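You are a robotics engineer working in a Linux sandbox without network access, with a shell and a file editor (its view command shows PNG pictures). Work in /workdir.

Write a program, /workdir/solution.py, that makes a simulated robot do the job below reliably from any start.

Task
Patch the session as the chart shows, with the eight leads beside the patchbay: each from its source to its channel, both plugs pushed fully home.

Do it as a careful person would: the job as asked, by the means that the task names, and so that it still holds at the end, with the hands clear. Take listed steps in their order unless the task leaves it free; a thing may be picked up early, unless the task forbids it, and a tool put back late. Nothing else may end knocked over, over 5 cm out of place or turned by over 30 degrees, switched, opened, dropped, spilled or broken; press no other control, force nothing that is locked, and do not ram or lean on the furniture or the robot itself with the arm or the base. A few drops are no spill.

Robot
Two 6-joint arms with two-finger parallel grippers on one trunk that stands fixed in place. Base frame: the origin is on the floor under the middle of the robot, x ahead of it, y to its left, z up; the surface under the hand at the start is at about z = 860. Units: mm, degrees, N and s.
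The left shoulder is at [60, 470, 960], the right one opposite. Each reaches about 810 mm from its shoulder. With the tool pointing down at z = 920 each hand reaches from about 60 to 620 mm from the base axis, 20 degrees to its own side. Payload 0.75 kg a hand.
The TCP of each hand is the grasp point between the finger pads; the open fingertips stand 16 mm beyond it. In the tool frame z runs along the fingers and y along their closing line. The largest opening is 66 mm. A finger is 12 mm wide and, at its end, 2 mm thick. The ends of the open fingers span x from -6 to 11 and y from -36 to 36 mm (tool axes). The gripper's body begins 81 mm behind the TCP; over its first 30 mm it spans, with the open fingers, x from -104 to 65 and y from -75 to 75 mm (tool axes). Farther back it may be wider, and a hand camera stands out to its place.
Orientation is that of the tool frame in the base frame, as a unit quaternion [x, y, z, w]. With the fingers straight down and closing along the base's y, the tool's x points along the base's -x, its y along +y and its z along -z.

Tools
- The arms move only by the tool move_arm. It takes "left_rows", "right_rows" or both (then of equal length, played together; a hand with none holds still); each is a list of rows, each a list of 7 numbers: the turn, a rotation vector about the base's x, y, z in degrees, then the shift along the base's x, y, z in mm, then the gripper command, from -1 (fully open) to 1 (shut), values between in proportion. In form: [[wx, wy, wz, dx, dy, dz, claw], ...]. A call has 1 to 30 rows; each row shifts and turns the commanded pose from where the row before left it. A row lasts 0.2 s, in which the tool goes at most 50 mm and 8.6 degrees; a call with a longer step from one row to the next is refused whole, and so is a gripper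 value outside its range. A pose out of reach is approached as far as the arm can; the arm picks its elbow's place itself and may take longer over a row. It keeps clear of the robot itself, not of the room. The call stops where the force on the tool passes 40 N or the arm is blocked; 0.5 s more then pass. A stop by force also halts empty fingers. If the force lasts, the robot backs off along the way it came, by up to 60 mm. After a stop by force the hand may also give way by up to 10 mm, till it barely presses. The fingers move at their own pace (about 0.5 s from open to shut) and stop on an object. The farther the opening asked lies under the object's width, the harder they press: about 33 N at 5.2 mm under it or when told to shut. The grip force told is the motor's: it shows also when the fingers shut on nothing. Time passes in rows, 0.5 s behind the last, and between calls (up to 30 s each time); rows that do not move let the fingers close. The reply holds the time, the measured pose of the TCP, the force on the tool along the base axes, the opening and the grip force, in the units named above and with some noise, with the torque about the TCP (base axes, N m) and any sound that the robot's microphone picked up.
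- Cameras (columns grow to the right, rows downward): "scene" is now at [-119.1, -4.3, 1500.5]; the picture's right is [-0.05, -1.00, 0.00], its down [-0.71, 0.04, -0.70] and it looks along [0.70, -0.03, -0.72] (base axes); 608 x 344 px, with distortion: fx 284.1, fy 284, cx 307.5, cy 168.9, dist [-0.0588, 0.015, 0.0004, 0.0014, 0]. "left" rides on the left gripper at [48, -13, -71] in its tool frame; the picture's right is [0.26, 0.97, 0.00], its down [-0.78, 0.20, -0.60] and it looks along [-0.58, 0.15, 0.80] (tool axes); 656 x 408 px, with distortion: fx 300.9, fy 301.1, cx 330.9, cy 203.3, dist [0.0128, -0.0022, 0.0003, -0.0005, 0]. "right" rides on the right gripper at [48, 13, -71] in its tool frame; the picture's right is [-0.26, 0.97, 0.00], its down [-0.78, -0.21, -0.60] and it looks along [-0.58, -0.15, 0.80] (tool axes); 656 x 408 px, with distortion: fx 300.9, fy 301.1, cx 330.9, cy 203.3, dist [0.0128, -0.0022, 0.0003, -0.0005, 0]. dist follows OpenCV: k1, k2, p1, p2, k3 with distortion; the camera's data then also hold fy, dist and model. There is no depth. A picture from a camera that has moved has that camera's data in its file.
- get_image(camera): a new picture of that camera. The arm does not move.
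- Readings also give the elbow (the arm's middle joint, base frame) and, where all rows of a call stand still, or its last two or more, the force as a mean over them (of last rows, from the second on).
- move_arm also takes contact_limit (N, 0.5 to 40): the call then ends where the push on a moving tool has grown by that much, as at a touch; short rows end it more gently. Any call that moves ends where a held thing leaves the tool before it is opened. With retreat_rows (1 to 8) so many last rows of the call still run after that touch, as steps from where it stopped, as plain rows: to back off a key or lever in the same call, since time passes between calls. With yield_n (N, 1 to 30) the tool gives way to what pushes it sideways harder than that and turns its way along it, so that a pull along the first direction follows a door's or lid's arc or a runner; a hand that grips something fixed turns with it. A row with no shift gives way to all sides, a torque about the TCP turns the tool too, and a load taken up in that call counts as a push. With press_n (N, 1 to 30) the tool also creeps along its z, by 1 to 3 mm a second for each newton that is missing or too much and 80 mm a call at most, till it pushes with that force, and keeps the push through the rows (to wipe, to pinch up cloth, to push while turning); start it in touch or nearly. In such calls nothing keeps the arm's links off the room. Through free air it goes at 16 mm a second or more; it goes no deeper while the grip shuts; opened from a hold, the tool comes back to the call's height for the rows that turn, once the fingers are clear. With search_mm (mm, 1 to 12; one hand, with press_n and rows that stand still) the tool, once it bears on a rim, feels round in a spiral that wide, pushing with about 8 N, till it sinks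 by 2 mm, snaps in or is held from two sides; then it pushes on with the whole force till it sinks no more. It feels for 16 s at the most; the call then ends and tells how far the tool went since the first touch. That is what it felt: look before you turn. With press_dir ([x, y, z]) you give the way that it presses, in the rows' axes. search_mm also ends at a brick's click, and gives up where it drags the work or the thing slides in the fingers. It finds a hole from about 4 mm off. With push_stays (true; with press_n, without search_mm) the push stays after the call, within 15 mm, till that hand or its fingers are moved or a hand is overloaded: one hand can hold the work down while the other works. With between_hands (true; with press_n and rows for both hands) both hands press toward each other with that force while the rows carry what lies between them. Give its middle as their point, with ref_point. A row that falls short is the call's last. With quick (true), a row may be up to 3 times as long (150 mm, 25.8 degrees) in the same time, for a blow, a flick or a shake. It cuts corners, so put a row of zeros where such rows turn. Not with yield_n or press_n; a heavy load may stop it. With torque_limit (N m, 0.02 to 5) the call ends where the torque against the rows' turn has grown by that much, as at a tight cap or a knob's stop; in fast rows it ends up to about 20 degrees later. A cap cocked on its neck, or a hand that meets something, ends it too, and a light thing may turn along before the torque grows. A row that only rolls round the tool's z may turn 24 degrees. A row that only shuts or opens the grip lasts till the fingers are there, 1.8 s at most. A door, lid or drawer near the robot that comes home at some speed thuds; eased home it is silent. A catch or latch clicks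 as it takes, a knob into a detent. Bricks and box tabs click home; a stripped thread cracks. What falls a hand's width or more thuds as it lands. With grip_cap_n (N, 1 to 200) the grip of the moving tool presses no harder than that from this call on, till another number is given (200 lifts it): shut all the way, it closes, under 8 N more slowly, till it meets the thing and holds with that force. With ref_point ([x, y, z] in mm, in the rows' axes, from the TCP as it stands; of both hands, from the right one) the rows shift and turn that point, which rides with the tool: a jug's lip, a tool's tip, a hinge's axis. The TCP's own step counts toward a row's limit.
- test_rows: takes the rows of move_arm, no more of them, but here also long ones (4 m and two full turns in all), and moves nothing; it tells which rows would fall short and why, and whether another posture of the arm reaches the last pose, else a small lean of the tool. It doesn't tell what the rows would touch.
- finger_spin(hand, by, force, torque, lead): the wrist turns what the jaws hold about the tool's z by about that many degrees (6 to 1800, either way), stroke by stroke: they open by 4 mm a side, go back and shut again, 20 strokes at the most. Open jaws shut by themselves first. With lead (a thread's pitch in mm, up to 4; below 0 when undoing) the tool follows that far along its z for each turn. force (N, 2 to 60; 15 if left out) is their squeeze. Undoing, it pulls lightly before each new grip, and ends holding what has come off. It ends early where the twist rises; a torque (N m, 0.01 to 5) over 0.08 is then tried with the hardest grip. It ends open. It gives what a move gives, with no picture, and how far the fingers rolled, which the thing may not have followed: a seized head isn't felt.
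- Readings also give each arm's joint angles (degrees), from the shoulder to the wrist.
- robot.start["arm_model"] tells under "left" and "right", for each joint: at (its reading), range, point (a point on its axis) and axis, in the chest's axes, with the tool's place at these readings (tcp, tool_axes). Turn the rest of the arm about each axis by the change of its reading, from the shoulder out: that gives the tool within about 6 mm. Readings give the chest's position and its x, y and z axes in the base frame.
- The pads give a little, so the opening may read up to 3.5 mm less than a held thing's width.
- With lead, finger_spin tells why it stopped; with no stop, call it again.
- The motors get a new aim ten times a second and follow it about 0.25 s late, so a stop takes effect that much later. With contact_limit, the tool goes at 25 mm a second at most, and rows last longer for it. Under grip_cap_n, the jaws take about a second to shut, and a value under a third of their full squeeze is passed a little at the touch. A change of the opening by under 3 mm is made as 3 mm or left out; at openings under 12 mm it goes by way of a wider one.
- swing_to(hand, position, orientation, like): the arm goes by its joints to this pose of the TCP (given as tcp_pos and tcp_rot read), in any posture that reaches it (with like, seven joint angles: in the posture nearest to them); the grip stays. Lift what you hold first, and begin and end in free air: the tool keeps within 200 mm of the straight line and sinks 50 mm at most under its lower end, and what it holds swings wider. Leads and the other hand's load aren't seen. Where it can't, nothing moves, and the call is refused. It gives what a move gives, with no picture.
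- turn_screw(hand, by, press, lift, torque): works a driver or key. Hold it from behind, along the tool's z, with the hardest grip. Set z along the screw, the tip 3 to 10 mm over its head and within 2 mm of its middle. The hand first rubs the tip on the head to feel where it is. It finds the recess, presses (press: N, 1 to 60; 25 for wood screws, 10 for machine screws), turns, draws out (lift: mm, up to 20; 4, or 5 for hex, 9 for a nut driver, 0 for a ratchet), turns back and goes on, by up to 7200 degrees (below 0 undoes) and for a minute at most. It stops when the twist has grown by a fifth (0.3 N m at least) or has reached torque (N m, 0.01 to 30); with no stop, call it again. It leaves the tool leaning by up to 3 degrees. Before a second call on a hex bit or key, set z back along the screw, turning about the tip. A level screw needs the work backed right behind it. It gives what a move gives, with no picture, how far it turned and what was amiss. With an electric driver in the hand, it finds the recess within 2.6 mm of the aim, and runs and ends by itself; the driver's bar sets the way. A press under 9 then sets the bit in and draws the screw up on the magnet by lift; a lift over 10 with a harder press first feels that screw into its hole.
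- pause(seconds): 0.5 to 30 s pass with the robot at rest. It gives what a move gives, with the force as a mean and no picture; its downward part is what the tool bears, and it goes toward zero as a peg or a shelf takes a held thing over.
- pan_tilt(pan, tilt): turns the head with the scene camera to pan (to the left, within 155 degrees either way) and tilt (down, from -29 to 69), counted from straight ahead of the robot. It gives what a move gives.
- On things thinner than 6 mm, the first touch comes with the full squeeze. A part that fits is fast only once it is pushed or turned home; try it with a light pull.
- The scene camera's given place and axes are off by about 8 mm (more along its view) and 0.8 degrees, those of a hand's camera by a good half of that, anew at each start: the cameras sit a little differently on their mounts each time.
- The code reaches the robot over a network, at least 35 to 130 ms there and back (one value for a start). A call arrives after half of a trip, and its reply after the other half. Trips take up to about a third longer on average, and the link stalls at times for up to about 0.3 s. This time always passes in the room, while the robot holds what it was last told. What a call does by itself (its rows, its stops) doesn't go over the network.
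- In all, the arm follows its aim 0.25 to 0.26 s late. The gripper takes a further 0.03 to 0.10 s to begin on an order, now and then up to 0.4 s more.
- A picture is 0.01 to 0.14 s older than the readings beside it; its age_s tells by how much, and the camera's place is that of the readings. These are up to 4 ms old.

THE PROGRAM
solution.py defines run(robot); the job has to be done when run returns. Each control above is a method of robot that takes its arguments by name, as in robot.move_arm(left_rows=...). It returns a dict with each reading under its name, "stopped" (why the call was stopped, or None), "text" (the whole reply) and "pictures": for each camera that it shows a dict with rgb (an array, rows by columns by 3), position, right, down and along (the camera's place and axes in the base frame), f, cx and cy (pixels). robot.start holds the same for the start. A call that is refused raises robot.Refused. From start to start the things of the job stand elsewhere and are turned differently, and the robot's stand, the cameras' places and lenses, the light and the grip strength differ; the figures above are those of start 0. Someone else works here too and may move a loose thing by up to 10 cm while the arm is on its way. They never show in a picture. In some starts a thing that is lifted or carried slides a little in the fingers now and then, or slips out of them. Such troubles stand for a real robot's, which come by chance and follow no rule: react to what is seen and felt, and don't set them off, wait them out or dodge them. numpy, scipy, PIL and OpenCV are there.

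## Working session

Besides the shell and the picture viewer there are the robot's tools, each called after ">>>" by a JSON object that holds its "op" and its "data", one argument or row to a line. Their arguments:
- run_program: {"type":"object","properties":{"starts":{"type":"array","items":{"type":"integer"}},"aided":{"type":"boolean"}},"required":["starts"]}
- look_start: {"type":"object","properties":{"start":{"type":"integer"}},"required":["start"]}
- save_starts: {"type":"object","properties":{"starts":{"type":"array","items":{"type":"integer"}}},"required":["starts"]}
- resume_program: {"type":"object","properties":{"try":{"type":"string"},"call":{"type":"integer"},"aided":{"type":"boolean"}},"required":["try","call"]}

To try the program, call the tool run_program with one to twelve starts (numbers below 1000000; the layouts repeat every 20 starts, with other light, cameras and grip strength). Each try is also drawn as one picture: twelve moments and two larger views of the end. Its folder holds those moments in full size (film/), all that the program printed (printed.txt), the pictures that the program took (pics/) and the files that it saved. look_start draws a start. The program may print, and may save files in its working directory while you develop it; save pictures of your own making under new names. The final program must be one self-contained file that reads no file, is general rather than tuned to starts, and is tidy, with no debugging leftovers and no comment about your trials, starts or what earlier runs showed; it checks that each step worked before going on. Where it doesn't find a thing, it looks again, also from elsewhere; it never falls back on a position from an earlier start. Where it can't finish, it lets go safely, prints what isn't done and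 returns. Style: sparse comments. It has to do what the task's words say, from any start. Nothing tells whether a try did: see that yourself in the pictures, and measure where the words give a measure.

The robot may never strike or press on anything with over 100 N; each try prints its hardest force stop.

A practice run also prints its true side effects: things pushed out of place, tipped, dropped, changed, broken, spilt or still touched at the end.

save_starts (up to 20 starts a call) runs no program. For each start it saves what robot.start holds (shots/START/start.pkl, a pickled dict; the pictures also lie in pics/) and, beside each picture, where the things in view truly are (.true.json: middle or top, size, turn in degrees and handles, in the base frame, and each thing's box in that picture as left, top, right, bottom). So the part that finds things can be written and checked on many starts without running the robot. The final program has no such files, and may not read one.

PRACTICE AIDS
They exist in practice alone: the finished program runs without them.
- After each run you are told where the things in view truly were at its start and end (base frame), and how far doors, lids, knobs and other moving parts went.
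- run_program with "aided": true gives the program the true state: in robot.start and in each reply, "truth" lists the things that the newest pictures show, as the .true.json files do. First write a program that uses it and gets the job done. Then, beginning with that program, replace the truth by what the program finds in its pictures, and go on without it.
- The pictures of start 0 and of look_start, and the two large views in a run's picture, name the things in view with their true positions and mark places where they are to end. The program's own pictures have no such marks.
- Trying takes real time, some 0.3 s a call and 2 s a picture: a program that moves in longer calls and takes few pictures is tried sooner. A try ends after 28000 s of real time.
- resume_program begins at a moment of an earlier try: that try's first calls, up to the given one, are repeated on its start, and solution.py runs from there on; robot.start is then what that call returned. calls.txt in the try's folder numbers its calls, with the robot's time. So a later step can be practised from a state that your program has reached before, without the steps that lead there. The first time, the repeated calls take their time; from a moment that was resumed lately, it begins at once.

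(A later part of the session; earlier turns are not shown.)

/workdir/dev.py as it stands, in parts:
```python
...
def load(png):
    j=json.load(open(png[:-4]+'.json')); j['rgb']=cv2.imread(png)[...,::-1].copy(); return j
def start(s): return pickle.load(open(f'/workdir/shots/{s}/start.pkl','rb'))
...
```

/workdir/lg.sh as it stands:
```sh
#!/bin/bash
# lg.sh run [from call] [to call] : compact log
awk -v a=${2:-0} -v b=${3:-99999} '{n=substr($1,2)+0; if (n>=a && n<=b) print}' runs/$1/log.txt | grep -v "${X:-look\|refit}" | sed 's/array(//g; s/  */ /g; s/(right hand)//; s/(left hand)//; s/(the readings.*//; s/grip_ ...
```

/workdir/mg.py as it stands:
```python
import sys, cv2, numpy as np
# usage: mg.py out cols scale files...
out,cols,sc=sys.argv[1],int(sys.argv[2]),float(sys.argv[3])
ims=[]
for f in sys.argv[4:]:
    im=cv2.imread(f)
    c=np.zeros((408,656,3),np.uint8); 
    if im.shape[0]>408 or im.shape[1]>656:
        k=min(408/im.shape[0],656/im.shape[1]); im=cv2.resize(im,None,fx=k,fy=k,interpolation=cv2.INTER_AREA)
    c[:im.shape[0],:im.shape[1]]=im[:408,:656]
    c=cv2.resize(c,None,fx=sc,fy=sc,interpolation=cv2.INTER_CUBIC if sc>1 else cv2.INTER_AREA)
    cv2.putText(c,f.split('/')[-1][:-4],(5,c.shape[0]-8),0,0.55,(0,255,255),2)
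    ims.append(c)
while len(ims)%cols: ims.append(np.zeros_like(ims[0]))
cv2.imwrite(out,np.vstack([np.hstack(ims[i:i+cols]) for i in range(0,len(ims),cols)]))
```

View /workdir/v/a.png

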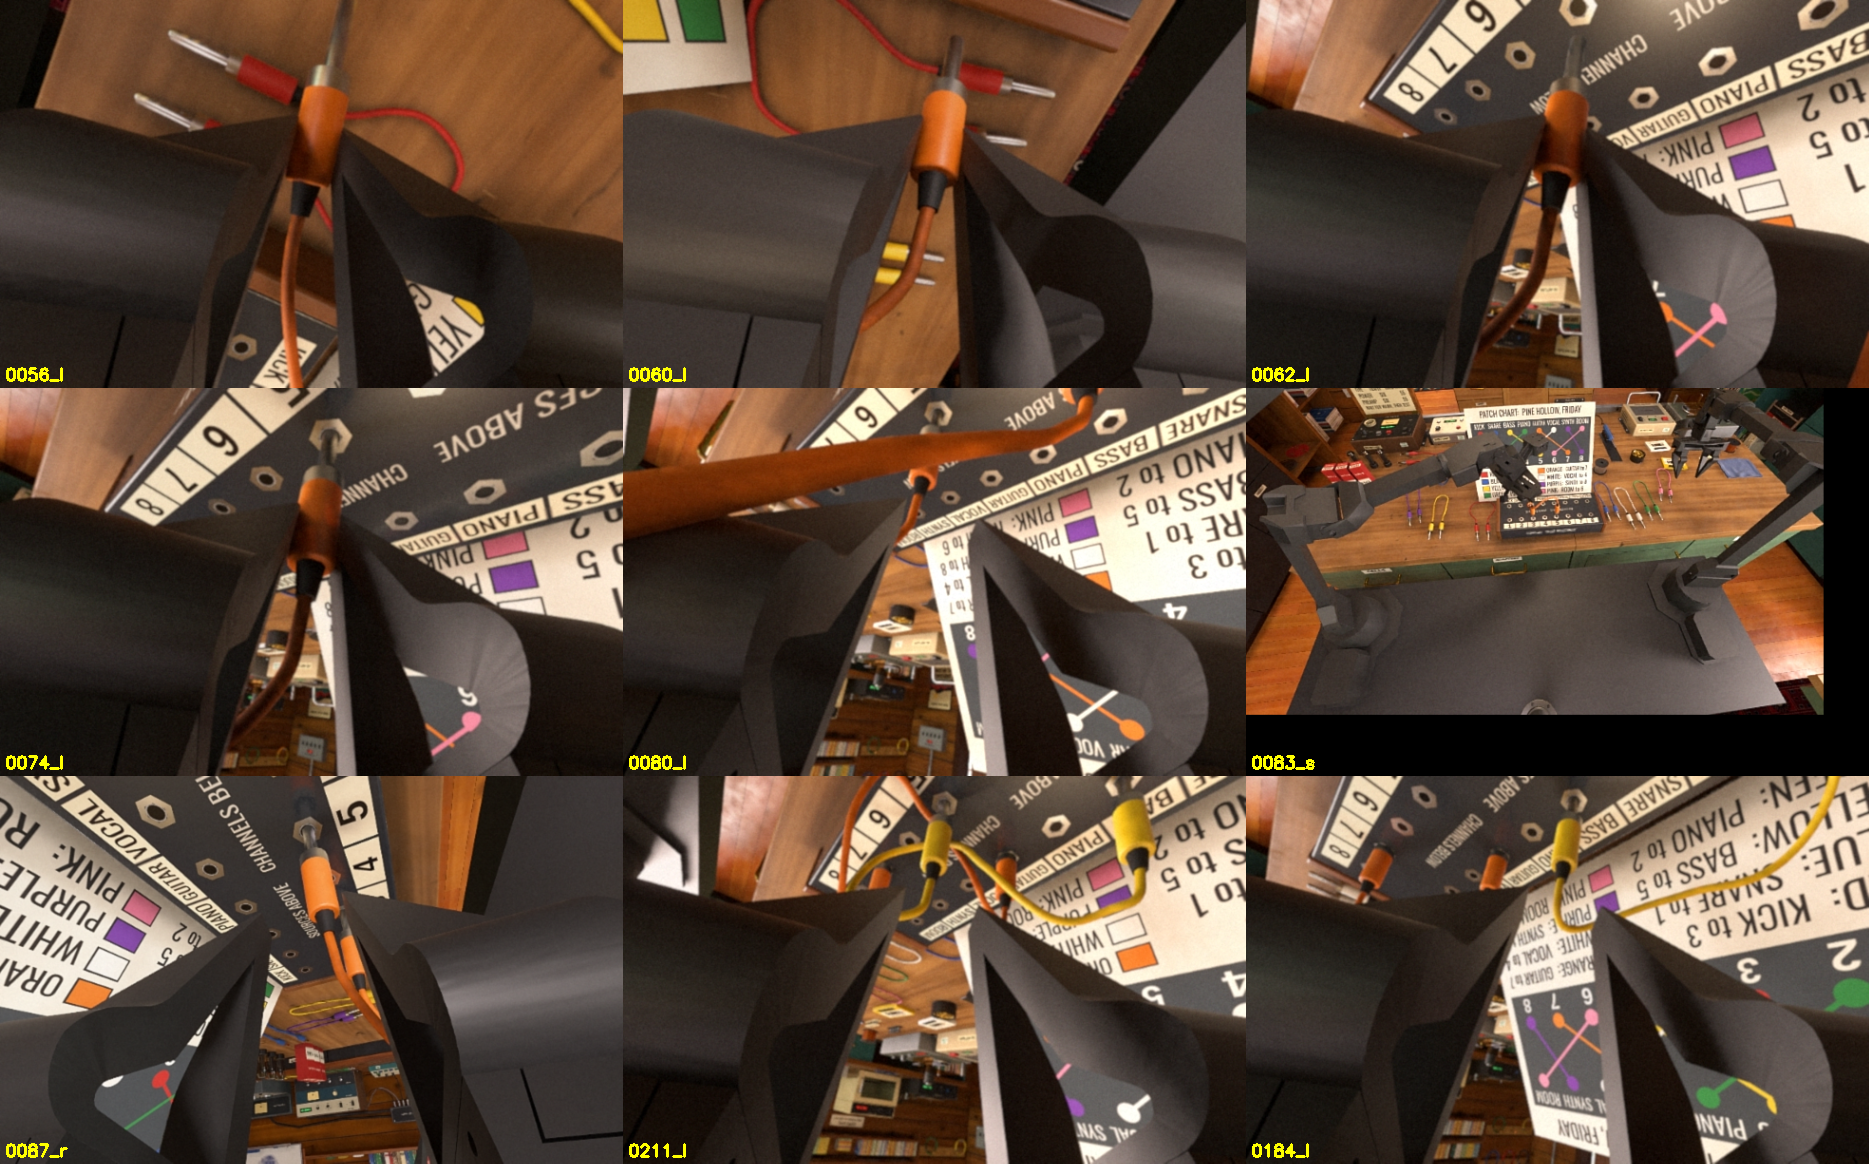

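```bash
cd /workdir; X="look\|refit\|tight\|grasp\|picked\|T (" W=150 ./lg.sh 016_start5 425 480 | grep -v " mv " | cut -c1-170; cd runs/016_start5/im; python3 ../../../mg.py /workdir/v/a.png 3 0.95 0437_l.png 0441_l.png 0446_l.png 0450_l.png 0452_l.png 0460_l.png 0471_l.png 0474_s.png 0478_r.png; cd /workdir;  grep -h "route\|standing" runs/015_start10/log.txt | cut -c1-130 | head -20
```

```text
[425 518] held [3. 0.3 5.8] angle 27.34 side -0.23 q 0.61 tip [-31.8 133.6 23.2] []
[437 530] standing purple (C, 1) [-0.8 0.1 13.5] [ 1.1 -0.8] q 0.55 None
[437 530] == point purple {s1: re0, c3: re0, c7: or0, s5: or0, s3: ye0, c5: ye0, c1: pu14}
[439 533] plugs purple [([ 24., 262., -41.]), 95, -7, 0.6)]
[441 535] plugs purple [([ 26., 262., -43.]), 95, 0, 0.55)]
[446 541] held [ 5.1 0. 10.9] angle 72.68 side 0.02 q 0.51 tip [ 21.7 303.3 19.2] []
[446 541] == point purple {s1: re0, c3: re0, c7: or0, s5: or0, s3: ye0, c5: ye0, c1: pu14}
[446 541] route [((C, 1), (S, 7)), ((C, 4), (C, 8))]
[446 541] pivot 2.28 9.4 20 [ -0. 168.2 -33. ] 20.0
[450 551] held [ 4.6 0.3 10.4] angle 34.28 side 0.25 q 0.68 tip [ -0.7 179.8 9.6] []
[450 551] route [((C, 1), (S, 7)), ((C, 4), (C, 8))]
[452 556] held [ 4.7 0.2 10.2] angle 34.55 side -0.04 q 0.52 tip [-32.1 20.1 19.5] []
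[465 570] SNAG 0
[468 575] SNAG 45
[468 575] SNAG -45
[470 581] SNAG 60
[470 581] SNAG -60
[471 581] standing purple (C, 4) [ 0.1 -2. 11.8] [0.4 2.8] q 0.36 None
[471 581] == point purple {s1: re0, c3: re0, c7: or0, s5: or0, s3: ye0, c5: ye0, c1: pu14, c4: pu12}
[473 583] TROUBLE the arm was stopped
[474 583] bay [ 409.9 -119.4 910. ] 0.0 0.62 0.61
[474 583] == point purple {s1: re0, c3: re0, c7: or0, s5: or0, s3: ye0, c5: ye0, c1: pu14, c4: pu12}
[478 590] standing purple (C, 4) [ 0.4 0.2 13.5] [-0.7 0.3] q 0.46 None
[31 46] route [(('channel', 6), ('channel', 1)), (('channel', 3), ('source', 2))]
[35 54] route [(('channel', 6), ('channel', 1)), (('channel', 3), ('source', 2))]
[48 68]    standing blue ('channel', 6) [ 0.6  0.2 12.1] [-0.7 -0.2] q 0.5 ([344.0, -30.0, 929.0], 1)
[57 77] route [(('channel', 6), ('channel', 1)), (('channel', 3), ('source', 2))]
[61 87] route [(('channel', 6), ('channel', 1)), (('channel', 3), ('source', 2))]
[76 102]    standing blue ('channel', 3) [-0.5  0.8 11.5] [ 0.2 -1.2] q 0.49 ([342.0, 85.0, 928.0], 1)
[80 108]    standing blue ('channel', 3) [ 0.2  0.3 12.2] [-0.  -0.8] q 0.45 ([342.0, 85.0, 929.0], 1)
[97 122]    standing blue ('source', 2) [ 1.  -0.9 11.8] [-1.5  0.7] q 0.45 ([401.0, 124.0, 930.0], 1)
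[99 124]    standing blue ('channel', 6) [-0.3 -0.5 12.4] [ 0.2 -0. ] q 0.49 ([344.0, -30.0, 929.0], 0)
[116 138]    standing blue ('channel', 1) [-0.6 -0.2 14.4] [ 0.9 -0.4] q 0.49 ([340.0, 161.0, 931.0], 1)
[117 138]    standing blue ('channel', 1) [-0.8 -0.4 14.5] [ 1.3 -0.5] q 0.48 ([340.0, 161.0, 931.0], 1)
[128 148]    standing blue ('channel', 1) [-2.3  1.9 -2.3] [ 4.2 -2.8] q 0.27 ([328.0, 165.0, 916.0], 1)
[130 150]    standing blue ('source', 2) [ 1.3  1.5 40. ] [-1.8 -1.3] q 0.0 ([378.0, 143.0, 930.0], 0)
[139 157]    standing blue ('source', 2) [ 0.6  0.6 33.6] [-0.5 -0.4] q 0.0 ([377.0, 144.0, 930.0], 1)
[140 157]    standing blue ('source', 2) [-1.3 -0.2 33.4] [1.9 0.6] q 0.0 ([377.0, 144.0, 930.0], 1)
    return self.press(colour) if set(standing) == set(goals_of(colour)) else self.shift(colour)
```

View /workdir/v/a.png

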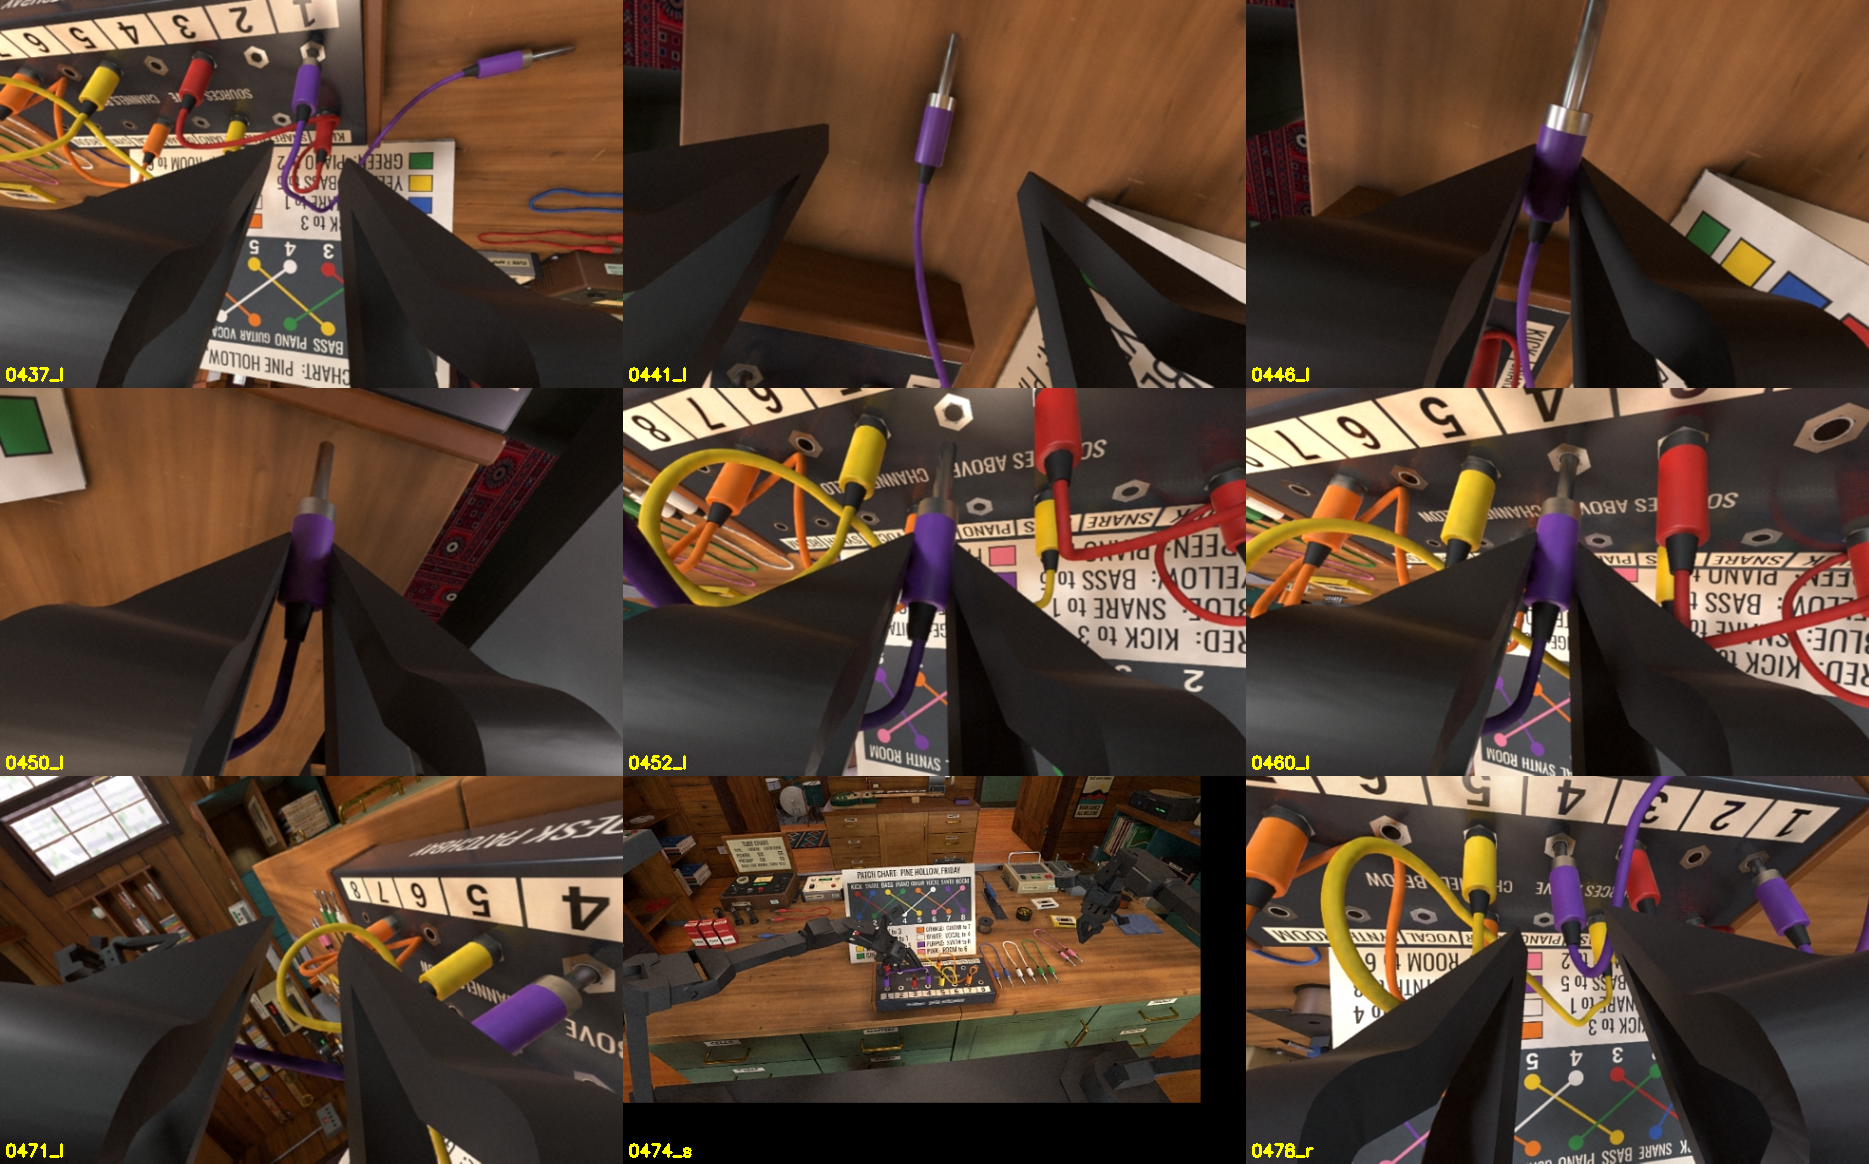

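```bash
cd /workdir; sed -n 281,310p src_014/p6_job.py; for r in runs/014_start*; do echo == $r; grep -h " mv \|^\[[0-9 ]*\] T (" $r/log.txt | grep -h -B0 "T (\|snap" | sed 's/  */ /g' | awk '/ T \(/ {gsub(/[\[\]]/," "); k=$4 $5; z=$9; if (z<-9) {if (k!=pk) printf "\n%s %s:", $1, k; pk=k; printf " %s", z}} /snap/ {printf " SNAP(%s)", $0 ~ /F/ ? substr($0,index($0,"F ["),22) : ""}'; echo; done | tr -d "'(),"
```

```text
    def press(self, hand, colour, key, at):
        """Pushes the plug home, harder each time; tells whether it got there."""
        push = 18
        for force in (27, 31, 34, 36, 37):
            depth = min(NUT_TOP - hand.tip()[2] + 7, HOME_DEPTH + 2)
            try:
                hand.go(at(-depth + 4), at(-depth), pace=10, push=push, touching=True)
                push += np.clip(force - np.linalg.norm(hand.force), 0, 8)
            except Trouble:
                push -= 3
            hand.look()
            note("tip", hand, colour, key)  #DEV
            if "snap" in hand.heard:
                return True
        return False

    def let_go(self, hand, colour, key):
        hand.grip(24)
        hand.held = None
        place, axes = hand.pose()
        hand.go((place - axes[:, 2] * 20, axes), hand.within_reach(place - axes[:, 2] * 50, axes), pace=30)
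        view = hand.look()
        plug = standing_plug(view, colour, jack(*key))
        note("standing", view, colour, key, plug)  #DEV

    def pull(self, hand, colour, key):
        """Takes a plug out of the jack in which it stands."""
        held, target = gripped(GRIP_ANGLE + 2, PAD), jack(*key)
        bearing = self.stance(hand, key, held)
        if bearing is None:
== runs/014_start0

43 channel6: -16.7
69 channel3: -15.2
122 channel1: -10. -16. -22.7 -31.1 -39. -38.7 -38.9 -9.5 -18.2 -23.6 -29.1 -31.2 SNAPF [ 3.6 -4.3 31.3] gap -32.9
== runs/014_start1

43 channel6: -17.2
== runs/014_start7

43 source1: -17.9 -29. SNAPF [ 5.9 -11.2 26.2] ga -33.3
73 channel3: -9.9 -18.4 SNAPF [ 4.2 -11.1 21.1] ga -32.
101 channel2: -13.2 -17.7
207 channel4: -10.1 -16.9
229 source5: -9.2 -16.4 -25.4 SNAPF [ 3.5 5.5 29.8] gap  -32.2
253 channel7: -9.7 -17.3 -25.4 SNAPF [ 4.4 6.1 25.9] gap  -32.3
285 source3: -15.3 -21.8 SNAPF [ 9.7 -17.6 24.8] ga -32.9
313 channel4: -18.3
== runs/014_start8

47 channel6: -11.2 -20.8
102 channel4: -9.8 -20.5
```

```bash
cd /workdir; cat > t24.py <<'E'
import re,glob
for f in sorted(glob.glob('runs/01[456]*/log.txt')):
    L=[re.sub(r' +',' ',l) for l in open(f)]; last=None; out=[]
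    for i,l in enumerate(L):
        if 'picked at' in l:
            back=L[max(0,i-14):i]
            p=[b for b in back if ' plugs ' in b]; g=[b for b in back if ' grasp ' in b]
            if not p or not g or any('standing' in b for b in back[-8:]): continue
            nxt=[b for b in L[i:i+70] if ' T (' in b or 'TROUBLE' in b][:1]
            pp=re.sub(r'array|[\(\)\[\]]|\.(?=\D)','',p[-1].split('plugs ')[1]).strip()
            out.append(f"{l.split(']')[0]}] {pp[:70]:70s} | {g[-1].split('grasp ')[1].strip():28s} | {l.split('at ')[1].strip():18s} | {nxt[0].split('] ',1)[1][:22].strip() if nxt else ''}")
    print(f); print('\n'.join(out))
E
python3 t24.py | tr -d "'"
```

```text
runs/014_start0/log.txt
[26 46] blue  -20, -204, -43, 176, 0, 0.64,  -22, -240, -43, 177, 0, 0.63      | 9.2 10.64 30 [81. 13.4]      | [ 5.3 0.9 12.9]    | T (channel, 6) tip [
[52 81] blue  -21, -190, -40, -178, -8, 0.58                                   | 15.98 6.38 22 [90. 21.5]     | [ 3.9 1.6 12.1]    | T (channel, 3) tip [
[99 135] blue -21, 217, 8, 110, -7, 0.63                                        | 5.91 30.26 30 [65. 17.8]     | [3.1 0.8 9.2]      | T (channel, 1) tip [
[220 262] blue  -1, 139, 12, 151, -10, 0.61                                      | 5.95 17.15 30 [73. 6.6]      | [1.1 0.4 8.3]      | TROUBLE the arm was st
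runs/014_start1/log.txt
[26 45] blue  58, -240, -43, -163, 0, 0.53,  47, -207, -43, -161, 0, 0.5       | 11.92 10.97 22 [110. 20.]    | [ 2.7 1.2 11. ]    | T (channel, 6) tip [
runs/014_start7/log.txt
[26 45] red -20, 245, -43, 170, 0, 0.57, -26, 209, -43, 170, 0, 0.55           | 9.2 10.05 30 [81. 13.4]      | [ 4.1 1.3 16.4]    | T (source, 1) tip [
[56 83] red  -4, 194, -40, 159, -8, 0.53                                       | 13.88 10.84 22 [100. 26.5]   | [ 3.3 -0.5 13.4]   | T (channel, 3) tip [
[150 202] orange  29, 262, -40, 85, -9, 0.6                                      | 5.83 11.16 30 [65. 16.4]     | [12.5 4.1 17.1]    | TROUBLE the plug has t
[167 235] orange -33, 240, -41, -175, -5, 0.59                                   | 6.11 15.51 30 [73. 12.1]     | [ 5.6 -1.1 8.8]    | TROUBLE the plug has t
[188 271] orange -21, 258, -43, 159, 0, 0.53                                     | 6.88 11.19 30 [81. 9.]       | [ 4.7 -0.4 10.1]   | T (channel, 4) tip [
[268 353] yellow  -3, 378, -43, -179, 0, 0.6,  -4, 411, -43, -179, 0, 0.59       | 6.88 12.8 30 [81. 9.]        | [ 4.5 -0.6 10.3]   | T (source, 3) tip [
[298 392] yellow  37, 220, -24, 106, -28, 0.6                                    | 4.87 14.17 30 [55. 6.5]      | [ 2.9 -0. 9.1]     | T (channel, 4) tip [
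runs/014_start8/log.txt
[26 46] blue  -25, -258, -43, -174, 0, 0.68,  -29, -222, -43, -174, 0, 0.66    | 6.88 15.22 30 [81. 9.]       | [ 6.3 0.4 10.9]    | T (channel, 6) tip [
[58 87] blue  -40, -187, -40, -179, -8, 0.59                                   | 18.95 3.49 22 [90. 21.4]     | [ 8.4 2.7 18.6]    | TROUBLE the plug has t
[79 120] blue  -8, -232, -43, -158, 0, 0.67                                     | 6.9 16.0 30 [90. 0.]         | [3.9 2.2 9.9]      | T (channel, 4) tip [
[134 189] blue -76, 250, -38, 24, -10, 0.52                                      | 5.74 19.65 30 [65. 14.6]     | [ 7.8 -2.4 13. ]   | T (channel, 1) tip [
runs/015_start10/log.txt
[29 45] blue  41, -240, -43, -176, 0, 0.63,  38, -205, -43, -178, 0, 0.52      | 9.2 16.0 30 [81. 13.4]       | [ 4.7 0.2 11.9]    | T (channel, 6) tip [
[55 76] blue  53, -208, -32, -127, -18, 0.64                                   | 7.45 15.11 30 [90. 18.5]     | [5.1 0. 7.7]       | T (channel, 3) tip [
runs/015_start11/log.txt
[27 42] blue  19, -240, -43, 177, 0, 0.7,  21, -204, -43, 177, 0, 0.66         | 6.88 15.37 30 [81. 9.]       | [ 6.1 -1.2 9.8]    | T (channel, 6) tip [
[63 90] blue  14, -189, -41, -173, -6, 0.55                                    | 17.79 6.24 22 [100. 25.6]    | [ 7. -1.7 11.4]    | T (channel, 3) tip [
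runs/015_start2/log.txt
[27 42] blue  6, -255, -43, -172, 0, 0.64,  1, -220, -43, -174, 0, 0.45        | 6.88 11.19 30 [81. 9.]       | [ 5. 0.5 10.3]     | T (channel, 6) tip [
[53 76] blue  20, -195, -40, -170, -8, 0.6                                     | 12.54 9.9 22 [90. 21.5]      | [ 7.3 -2. 11.2]    | T (channel, 3) tip [
runs/015_start5/log.txt
[27 43] red  15, 212, -43, 176, 0, 0.55,  17, 247, -43, 176, 0, 0.53           | 8.09 14.93 30 [100. 10.]     | [ 5.3 1.3 10.3]    | T (source, 1) tip [0
[57 77] red  55, 212, -40, 119, -7, 0.59                                       | 9.02 14.14 30 [108. 25.5]    | [ 7.1 -0.9 9. ]    | T (channel, 3) tip [
runs/016_start10/log.txt
[29 48] blue  41, -241, -43, -176, 0, 0.64,  38, -206, -43, -178, 0, 0.54      | 8.34 9.75 30 [100. 10.]      | [5.1 0.5 8.8]      | T (channel, 6) tip [
[56 83] blue  71, -199, -41, -93, -7, 0.62                                     | 12.72 7.72 22 [90. 11.9]     | [ 5.5 -1.2 8.6]    | T (channel, 3) tip [
[185 225] red  -5, 240, -43, 179, 0, 0.6                                         | 6.9 16.0 30 [90. 0.]         | [ 5.7 -1.5 9.3]    | T (source, 1) tip [0
[212 261] red -15, 185, -41, 172, -6, 0.6                                        | 21.46 2.55 22 [100. 25.7]    | [ 7.2 -0.8 12.7]   | T (channel, 3) tip [
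[338 399] white  -62, -305, -43, 179, 0, 0.59,  -61, -270, -43, 179, 0, 0.47     | 6.88 15.15 30 [81. 9.]       | [5.4 2.3 9.9]      | T (source, 6) tip [-
[365 437] white  -42, -201, -43, -168, 0, 0.55                                   | 12.45 10.36 22 [100. 14.1]   | [ 5.7 0.2 11.4]    | T (channel, 4) tip [
[421 502] green  -15, -383, -43, 179, 0, 0.63,  -16, -419, -43, 179, 0, 0.61     | 6.88 15.23 30 [81. 9.]       | [5.6 4.1 9.7]      | T (channel, 7) tip [
[448 538] green  -22, -241, -40, -123, -9, 0.64                                  | 5.83 18.11 30 [65. 16.3]     | [6.2 2.7 7.9]      | T (source, 4) tip [
[657 756] orange -11, 280, -43, 179, 0, 0.55, -11, 316, -43, 179, 0, 0.51        | 6.88 11.97 30 [81. 9.]       | [ 5.3 -1.9 10.8]   | T (source, 5) tip [-
[684 792] orange  70, 198, -43, 100, 0, 0.62                                     | 14.02 9.59 22 [108. 20.5]    | [ 6.5 -1.2 11.9]   | T (channel, 7) tip [
[775 892] pink  -58, -532, -43, 177, 0, 0.62,  -56, -496, -43, 177, 0, 0.59      | 6.88 15.43 30 [81. 9.]       | [ 5.9 2.8 10. ]    | T (source, 8) tip [-
[805 928] pink  28, -251, -40, -116, -8, 0.63                                    | 6.01 12.06 30 [73. 9.1]      | [ 4.3 -0.1 7.9]    | T (channel, 6) tip [
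[865 1000] yellow -12, 392, -43, 179, 0, 0.63, -12, 355, -43, 179, 0, 0.59        | 6.88 15.75 30 [81. 9.]       | [ 5.8 -0.9 10.6]   | T (source, 3) tip [-
[892 1035] yellow  20, 218, -40, 139, -8, 0.59                                    | 7.0 12.94 30 [90. 7.8]       | [ 4.8 -0.6 7.8]    | T (channel, 5) tip [
[979 1130] purple  40, 471, -43, 161, 0, 0.61,  28, 437, -43, 161, 0, 0.6         | 6.88 15.29 30 [81. 9.]       | [4.9 0.8 9.4]      | T (source, 7) tip [
[1026 1188] purple  69, 156, 7, 98, 3, 0.53                                        | 11.61 9.88 22 [81. 15.6]     | [ 7.4 -2. 19.8]    | TROUBLE the arm was st
runs/016_start13/log.txt
[27 44] orange  -3, 315, -43, 178, 0, 0.62,  -4, 279, -43, 178, 0, 0.56        | 6.88 15.36 30 [81. 9.]       | [ 5.9 -0.7 10.3]   | T (channel, 3) tip [
[54 83] orange  1, 248, -34, 108, -15, 0.61                                    | 5.43 23.24 30 [55. 19.9]     | [ 4.7 -0.1 14.6]   | T (channel, 5) tip [
[164 209] yellow  -2, 404, -43, -179, 0, 0.59,  -1, 368, -43, -180, 0, 0.52      | 6.88 15.71 30 [81. 9.]       | [ 5.5 -2.1 12.6]   | T (source, 3) tip [0
[191 245] yellow  11, 259, -38, 116, -11, 0.64                                   | 5.71 20.31 30 [65. 13.8]     | [4.8 0.4 7. ]      | T (channel, 5) tip [
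[392 506] red  31, 250, -43, 180, 0, 0.59,  31, 280, -43, 179, 0, 0.54           | 8.66 9.43 30 [100. 10.]      | [ 6.4 -2.8 12. ]   | T (source, 1) tip [-
[419 546] red  62, 198, -43, 103, 0, 0.6                                         | 12.98 12.3 30 [108. 20.5]    | [ 5.3 -2. 12.8]    | TROUBLE the plug cant
[465 636] red  52, 243, -40, 88, -7, 0.65                                        | 7.42 16.0 30 [81. 10.]       | [ 5.3 -1. 8.9]     | T (channel, 3) tip [
runs/016_start2/log.txt
[27 44] blue  6, -255, -43, -172, 0, 0.65,  1, -220, -43, -175, 0, 0.44        | 6.88 11.57 30 [81. 9.]       | [ 5.4 0. 10.5]     | T (channel, 6) tip [
[56 81] blue  15, -187, -43, -178, 0, 0.55                                     | 23.72 4.58 22 [100. 22.3]    | [ 8.2 -3.6 17.4]   | TROUBLE the arm was st
[70 104] blue  24, -225, -43, -160, 0, 0.6                                      | 8.09 16.0 30 [100. 10.]      | [ 4.9 0.7 10.5]    | T (channel, 3) tip [
[245 339] red  -7, 191, -43, -178, 0, 0.57, -21, 205, -43, 179, 0, 0.53          | 20.32 0.93 22 [90. 10.]      | [11. -4.2 20. ]    | TROUBLE the fingers mi
[255 357] red -20, 198, -43, -180, 0, 0.55,  -8, 185, -43, -175, 0, 0.53         | 23.47 0.83 22 [90. 20.]      | [12.1 -6. 19.8]    | TROUBLE the fingers mi
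runs/016_start5/log.txt
[27 46] red  14, 212, -43, 176, 0, 0.55,  17, 247, -43, 176, 0, 0.52           | 8.09 14.7 30 [100. 10.]      | [ 5.6 1.1 10.3]    | T (source, 1) tip [-
[58 83] red  57, 209, -40, 115, -8, 0.61                                       | 9.02 10.48 30 [108. 25.5]    | [5.8 0.2 8.7]      | T (channel, 3) tip [
[123 168] orange -16, 338, -43, -176, 0, 0.48, -14, 302, -43, -177, 0, 0.46      | 6.88 15.55 30 [81. 9.]       | [ 5.7 2.6 10.5]    | T (channel, 2) tip [
[150 207] orange -19, 208, -32, 151, -18, 0.65                                   | 6.69 11.24 30 [73. 9.6]      | [ 5.1 -0.8 10. ]   | T (channel, 4) tip [
[293 363] yellow  16, 414, -43, -179, 0, 0.58,  17, 378, -43, -179, 0, 0.56      | 6.88 15.41 30 [81. 9.]       | [ 6. 1.2 10.9]     | T (source, 3) tip [
[322 398] yellow  15, 232, -32, 113, -18, 0.61                                   | 5.25 11.53 30 [55. 16.8]     | [ 5.1 -0.3 8.8]    | T (channel, 4) tip [
[417 501] purple  35, 366, -43, 69, 0, 0.6,  16, 372, -43, 94, 0, 0.52           | 12.63 4.27 30 [90. 0.]       | [ 5. -2.1 9.7]     | T (channel, 1) tip [
[444 539] purple  26, 262, -43, 95, 0, 0.55                                      | 6.88 16.0 30 [81. 9.]        | [ 5.5 -0.5 12.7]   | T (channel, 4) tip [
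[566 684] blue  25, -203, -43, -176, 0, 0.55,  27, -238, -43, -177, 0, 0.55      | 8.09 14.91 30 [100. 10.]     | [ 5.5 -4.1 10.8]   | T (channel, 6) tip [
[593 722] blue  -31, -192, -28, -173, -23, 0.63                                  | 14.03 6.8 22 [65. 27.3]      | [6.2 0.8 8.4]      | T (channel, 1) tip [
[663 811] white  28, -279, -43, -179, 0, 0.59,  29, -315, -43, -179, 0, 0.59     | 6.88 15.47 30 [81. 9.]       | [ 4.8 -0.7 10.9]   | T (source, 6) tip [
[690 850] white  56, -198, -40, -112, -7, 0.57                                   | 9.01 13.58 30 [108. 25.4]    | [ 5. -0.2 10. ]    | TROUBLE the plug cant
[732 926] white  -23, -227, -43, -143, 0, 0.6                                    | 6.88 14.22 30 [81. 9.]       | [5. 0.7 9.1]       | T (channel, 4) tip [
[804 1008] green  66, -380, -43, -176, 0, 0.65,  63, -345, -43, -176, 0, 0.64     | 6.9 15.31 30 [90. 0.]        | [5.6 1.5 9. ]      | T (source, 4) tip [-
[834 1044] green  67, -199, -43, -106, 0, 0.58                                    | 13.61 11.76 22 [108. 20.5]   | [ 5.9 1.5 13.3]    | T (channel, 2) tip [
[885 1108] pink  144, -482, -43, -157, 0, 0.54,  130, -450, -43, -157, 0, 0.5     | 8.09 12.11 30 [100. 10.]     | [ 7.3 -2.1 9.6]    | T (source, 8) tip [-
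[914 1147] pink  97, -315, -38, -79, -11, 0.64                                    | 5.73 15.73 30 [65. 14.3]     | [4.8 0.7 7.3]      | T (channel, 6) tip [
```

```bash
cd /workdir; sed -i "s/01\[456\]/01[0123]/" t24.py; python3 t24.py | tr -d "'" | cut -c1-150; sed -i "s/01\[0123\]/01[456]/" t24.py; python3 - <<'E'
import pickle
s=pickle.load(open('/workdir/shots/0/start.pkl','rb')); print(s['arm_model']['left']['range'])
E
```

```text
runs/011_start0/log.txt
[24 37] red -26, 271, -43, -164, 0.8                                           | 7.89 28 [20. 0.]             | [ 6.3 -0.2 12.1]   | 
[59 86] red  11, 195, -41, 167, 0.68                                           | 5.15 22 [ 0. -19.8]          | [ 6. -2.2 13. ]    | 
runs/011_start1/log.txt
[24 37] red  27, 241, -46, -177, 0.76                                          | 9.16 28 [-10. -10.]          | [ 2.4 -0.7 15.8]   | 
[59 96] red  67, 199, -41, 97, 0.72                                            | 7.83 22 [-10. 20.]           | [ 3.2 0.5 13.2]    | 
runs/011_start12/log.txt
[24 37] red  11, 239, -47, -179, 0.74,  11, 202, -47, 178, 0.58                | 9.41 28 [ 0. -5.]            | [ 5.3 1.5 14.2]    | 
runs/011_start3/log.txt
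[24 37] red  16, 240, -51, -177, 0.74                                          | 8.66 28 [ 0. -10.]           | [ 4.5 -2.7 19.2]   | 
runs/012_start0/log.txt
[13 22] red -24, 271, -43, -164, 0, 0.67                                       | 3.93 9.65 30 [80. 10.]       | [ 4.7 -0.5 10.5]   | 
runs/012_start1/log.txt
[13 22] red  27, 241, -43, -178, 0, 0.49                                       | 7.28 6.85 30 [100. 10.]      | [ 4.5 -0.3 9.7]    | 
runs/012_start12/log.txt
[13 22] red  10, 239, -43, -178, 0, 0.53                                       | 5.13 10.0 30 [100. 10.]      | [ 3.3 0.3 10.3]    | 
runs/012_start3/log.txt
[13 22] red  11, 241, -43, -178, 0, 0.51                                       | 7.53 10.0 22 [100. 10.]      | [ 2.9 -1.7 9.2]    | 
runs/013_start0/log.txt
[26 46] blue  -21, -240, -43, 177, 0, 0.62                                     | 3.03 7.21 30 [90. 0.]        | [5.5 0.7 8.5]      | TROUBLE the plug 
runs/013_start1/log.txt
[26 46] blue  59, -241, -43, -163, 0, 0.5                                      | 4.53 9.21 30 [100. 14.1]     | [ 3.5 -1.2 13.6]   | TROUBLE the plug 
runs/013_start7/log.txt
[26 45] red -21, 242, -43, 170, 0, 0.58                                        | 3.13 7.11 30 [90. 0.]        | [ 6.2 -1.4 9.7]    | T (source, 1) tip
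[60 87] red  -8, 207, -43, 163, 0, 0.55                                        | 3.93 8.7 30 [90. 10.]        | [ 4.1 1.1 15.7]    | TROUBLE the plug 
runs/013_start8/log.txt
[26 46] blue  -27, -254, -43, -174, 0, 0.63                                    | 3.64 9.91 22 [90. 0.]        | [6.5 2.3 9.3]      | TROUBLE the plug 
[[-175.0, 175.0], [-104.0, 70.0], [0.0, 0.0], [2.0, 178.0], [-175.0, 175.0], [-105.0, 126.0], [-175.0, 175.0]]
```

```bash
cd /workdir; X="refit\|tight\|T (" W=170 ./lg.sh 016_start2 195 198; X="refit\|tight\|T (" W=170 ./lg.sh 016_start5 405 409;  X="refit\|tight\|T (\|look" W=170 ./lg.sh 016_start5 690 702; X="refit\|tight\|T (\|look" W=170 ./lg.sh 016_start13 419 434; cd runs; python3 ../mg.py /workdir/v/a.png 3 0.95 016_start2/im/0195_r.png 016_start2/im/0197_r.png 016_start5/im/0408_l.png 016_start5/im/0692_r.png 016_start5/im/0694_r.png 016_start5/im/0696_r.png 016_start13/im/0421_l.png 016_start13/im/0425_l.png 016_start13/im/0427_l.png
```

```text
[195 267] look r [ -10.3 -174.8 104.7] marks (21, 19) reach 12.0 moved [-0.2 0.9 -0.3]
[195 267] plugs blue [([ -20., -192., -40.]), -160, -8, 0.59)]
[195 267] grasp 15.38 8.33 22 [81. 29.7]
[196 271] mv r 12 [264. -92. 929.8] F [1. 1.3 2.9] gap 66.0 0.1 
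[197 271] look r [ -22.3 -233.4 20. ] marks (10, 19) reach 11.0 moved [ 0. -1. -0.4]
[197 271] TROUBLE a plug is not where it was
[198 272] mv r 3 [ 268.5 -101.6 998.2] F [ 0. -0.1 -6.1] gap 66.0 0.0 
[405 487] mv r 2 [ 388.2 -85. 1062.4] F [ 1.1 -0.5 -5.6] gap 23.7 0.0 
[406 489] mv r 9 [ 329.6 -454.1 1088.7] F [ 2.1 0.1 -3.5] gap 23.7 0.0 
[407 491] mv l 8 [418.6 407.9 931.5] F [ 0.9 -1.4 3.1] gap 66.0 0.2 
[408 491] TROUBLE a plug is not where it was
[409 493] mv l 3 [422.1 406.3 998.6] F [ 0.3 0.7 -5.9] gap 66.0 0.1 
[690 850] mv r 1 [ 444. -306.3 880.5] F [-12.2 -6.3 8.2] gap 12.2 32.6 
[690 850] picked at [ 5. -0.2 10. ]
[691 851] mv r 3 [ 429.8 -311.8 931.7] F [ 5.4 7.8 -21. ] gap 12.0 32.3 
[692 851] held [ 4.6 0. 13.1] angle 144.62 side 0.11 q 0.22 tip [ 28.2 -244.6 33.6] [([36, -202, 17], 116)]
[693 853] mv r 4 [ 438.3 -317.9 959. ] F [-9.6 0.5 -1.6] gap 11.7 32.9 
[694 853] held [-6. -0.1 6.7] angle 145.09 side 0.97 q 0.14 tip [ 53.4 -247. 69. ] []
[695 856] mv r 7 [ 437.8 -317.9 971.2] F [10. 1.8 -0.2] gap 11.7 32.8 
[696 856] held [ 3. -0.1 6.2] angle 127.94 side 0.65 q 0.18 tip [ 42.2 -236.5 65.1] [([65, -195, 57], 121)]
[697 858] mv r 4 [ 438.2 -317.2 983.1] F [-9.2 0. -2.5] gap 11.7 32.7 
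[698 859] mv r 2 [ 438.8 -317.5 1021.7] F [ 1.4 0.4 -5.5] gap 11.7 33.2 
[699 862] mv r 10 [ 345.4 -344.4 892.9] F [-3.4 -1. 21.5] gap 11.7 33.4 
[700 864] mv r 1 {cap: 200} [ 344.9 -344.6 895.4] F [-0.6 -0.9 1.4] gap 23.7 0.1 
[701 865] mv r 3 [ 349.4 -339.2 967.6] F [ 1.2 0.3 -5.1] gap 23.7 0.0 
[701 865] TROUBLE the plug cant be seen in the fingers
[702 866] mv r 2 [ 352.4 -335.3 998.4] F [ 0.9 -0.3 -5.3] gap 23.7 0.1 
[419 546] mv l 1 [371.1 66.7 878.5] F [-4.4 6.8 1.6] gap 12.1 33.0 
[419 546] picked at [ 5.3 -2. 12.8]
[420 548] mv l 3 [358.5 71.7 930.5] F [ 4.2 -8.9 -16.7] gap 11.8 33.1 
[421 548] held [ 6.3 0.3 13.5] angle 113.82 side 2.32 q 0.27 tip [ 42.2 255.4 14.6] [([22, 133, 25], 1), ([48, 216, 14], 104)]
[421 548] == point red {c7: or0, s5: or0, s3: ye0, c5: ye0, s1: re17}
[421 548] route [((S, 1), (S, 1)), ((C, 3), (C, 3))]
[421 548] pivot 3.68 13.71 20 [-58.2 169.3 -23. ] 20.0
[422 554] mv l 26 [283.9 89.8 992.7] F [-3.1 11.3 -2.6] gap 11.8 33.0 
[423 559] mv l 18 {cap: 10} [265. 63.7 947.2] F [ 5.7 -11.8 0.4] gap 12.4 11.4 
[424 560] mv l 5 {cap: 200} [268.4 75.5 990.9] F [-0.7 0.5 -5.9] gap 11.8 33.2 
[425 560] held [ 6.7 0.1 12.5] angle 26.9 side 0.27 q 0.01 tip [-48.9 183.1 26.4] [([-15, 153, 24], 1), ([-46, 202, 78], 135)]
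[426 563] mv l 4 [ 270.8 76.1 1004.8] F [-0.7 2.9 -5.5] gap 11.8 33.2 
[427 563] held [ 1.7 -0. 19. ] angle -40.27 side 1.28 q 0.15 tip [-40.6 241.6 40. ] [([-15, 153, 24], 1), ([-39, 202, 91], 135)]
[428 566] mv l 7 [ 268.7 75. 1017.3] F [-2.5 2.2 -5. ] gap 11.8 33.2 
[429 566] held [ 2. 0.2 18.4] angle -39.97 side 0.42 q 0.05 tip [-20. 232.6 52.2] [([-15, 153, 24], 1), ([-51, 204, 104], 136)]
[430 568] mv l 4 [ 270.5 75.2 1026.5] F [-1. 2.4 -6. ] gap 11.8 33.2 
[431 573] mv l 21 [298. 102.4 921.6] F [ 0.9 -1.3 4.1] gap 11.8 32.7 
[432 574] mv l 1 {cap: 200} [298.9 103.1 918.8] F [-1.3 1.9 2.4] gap 23.9 0.0 
[433 575] mv l 2 [302.2 97.9 975.7] F [-1.4 0.8 -4.9] gap 23.9 0.0 
[433 575] TROUBLE the plug cant be seen in the fingers
[434 576] mv l 2 [ 304.7 93.5 1000. ] F [-8.4 13.1 -3.9] gap 23.9 0.1 
```

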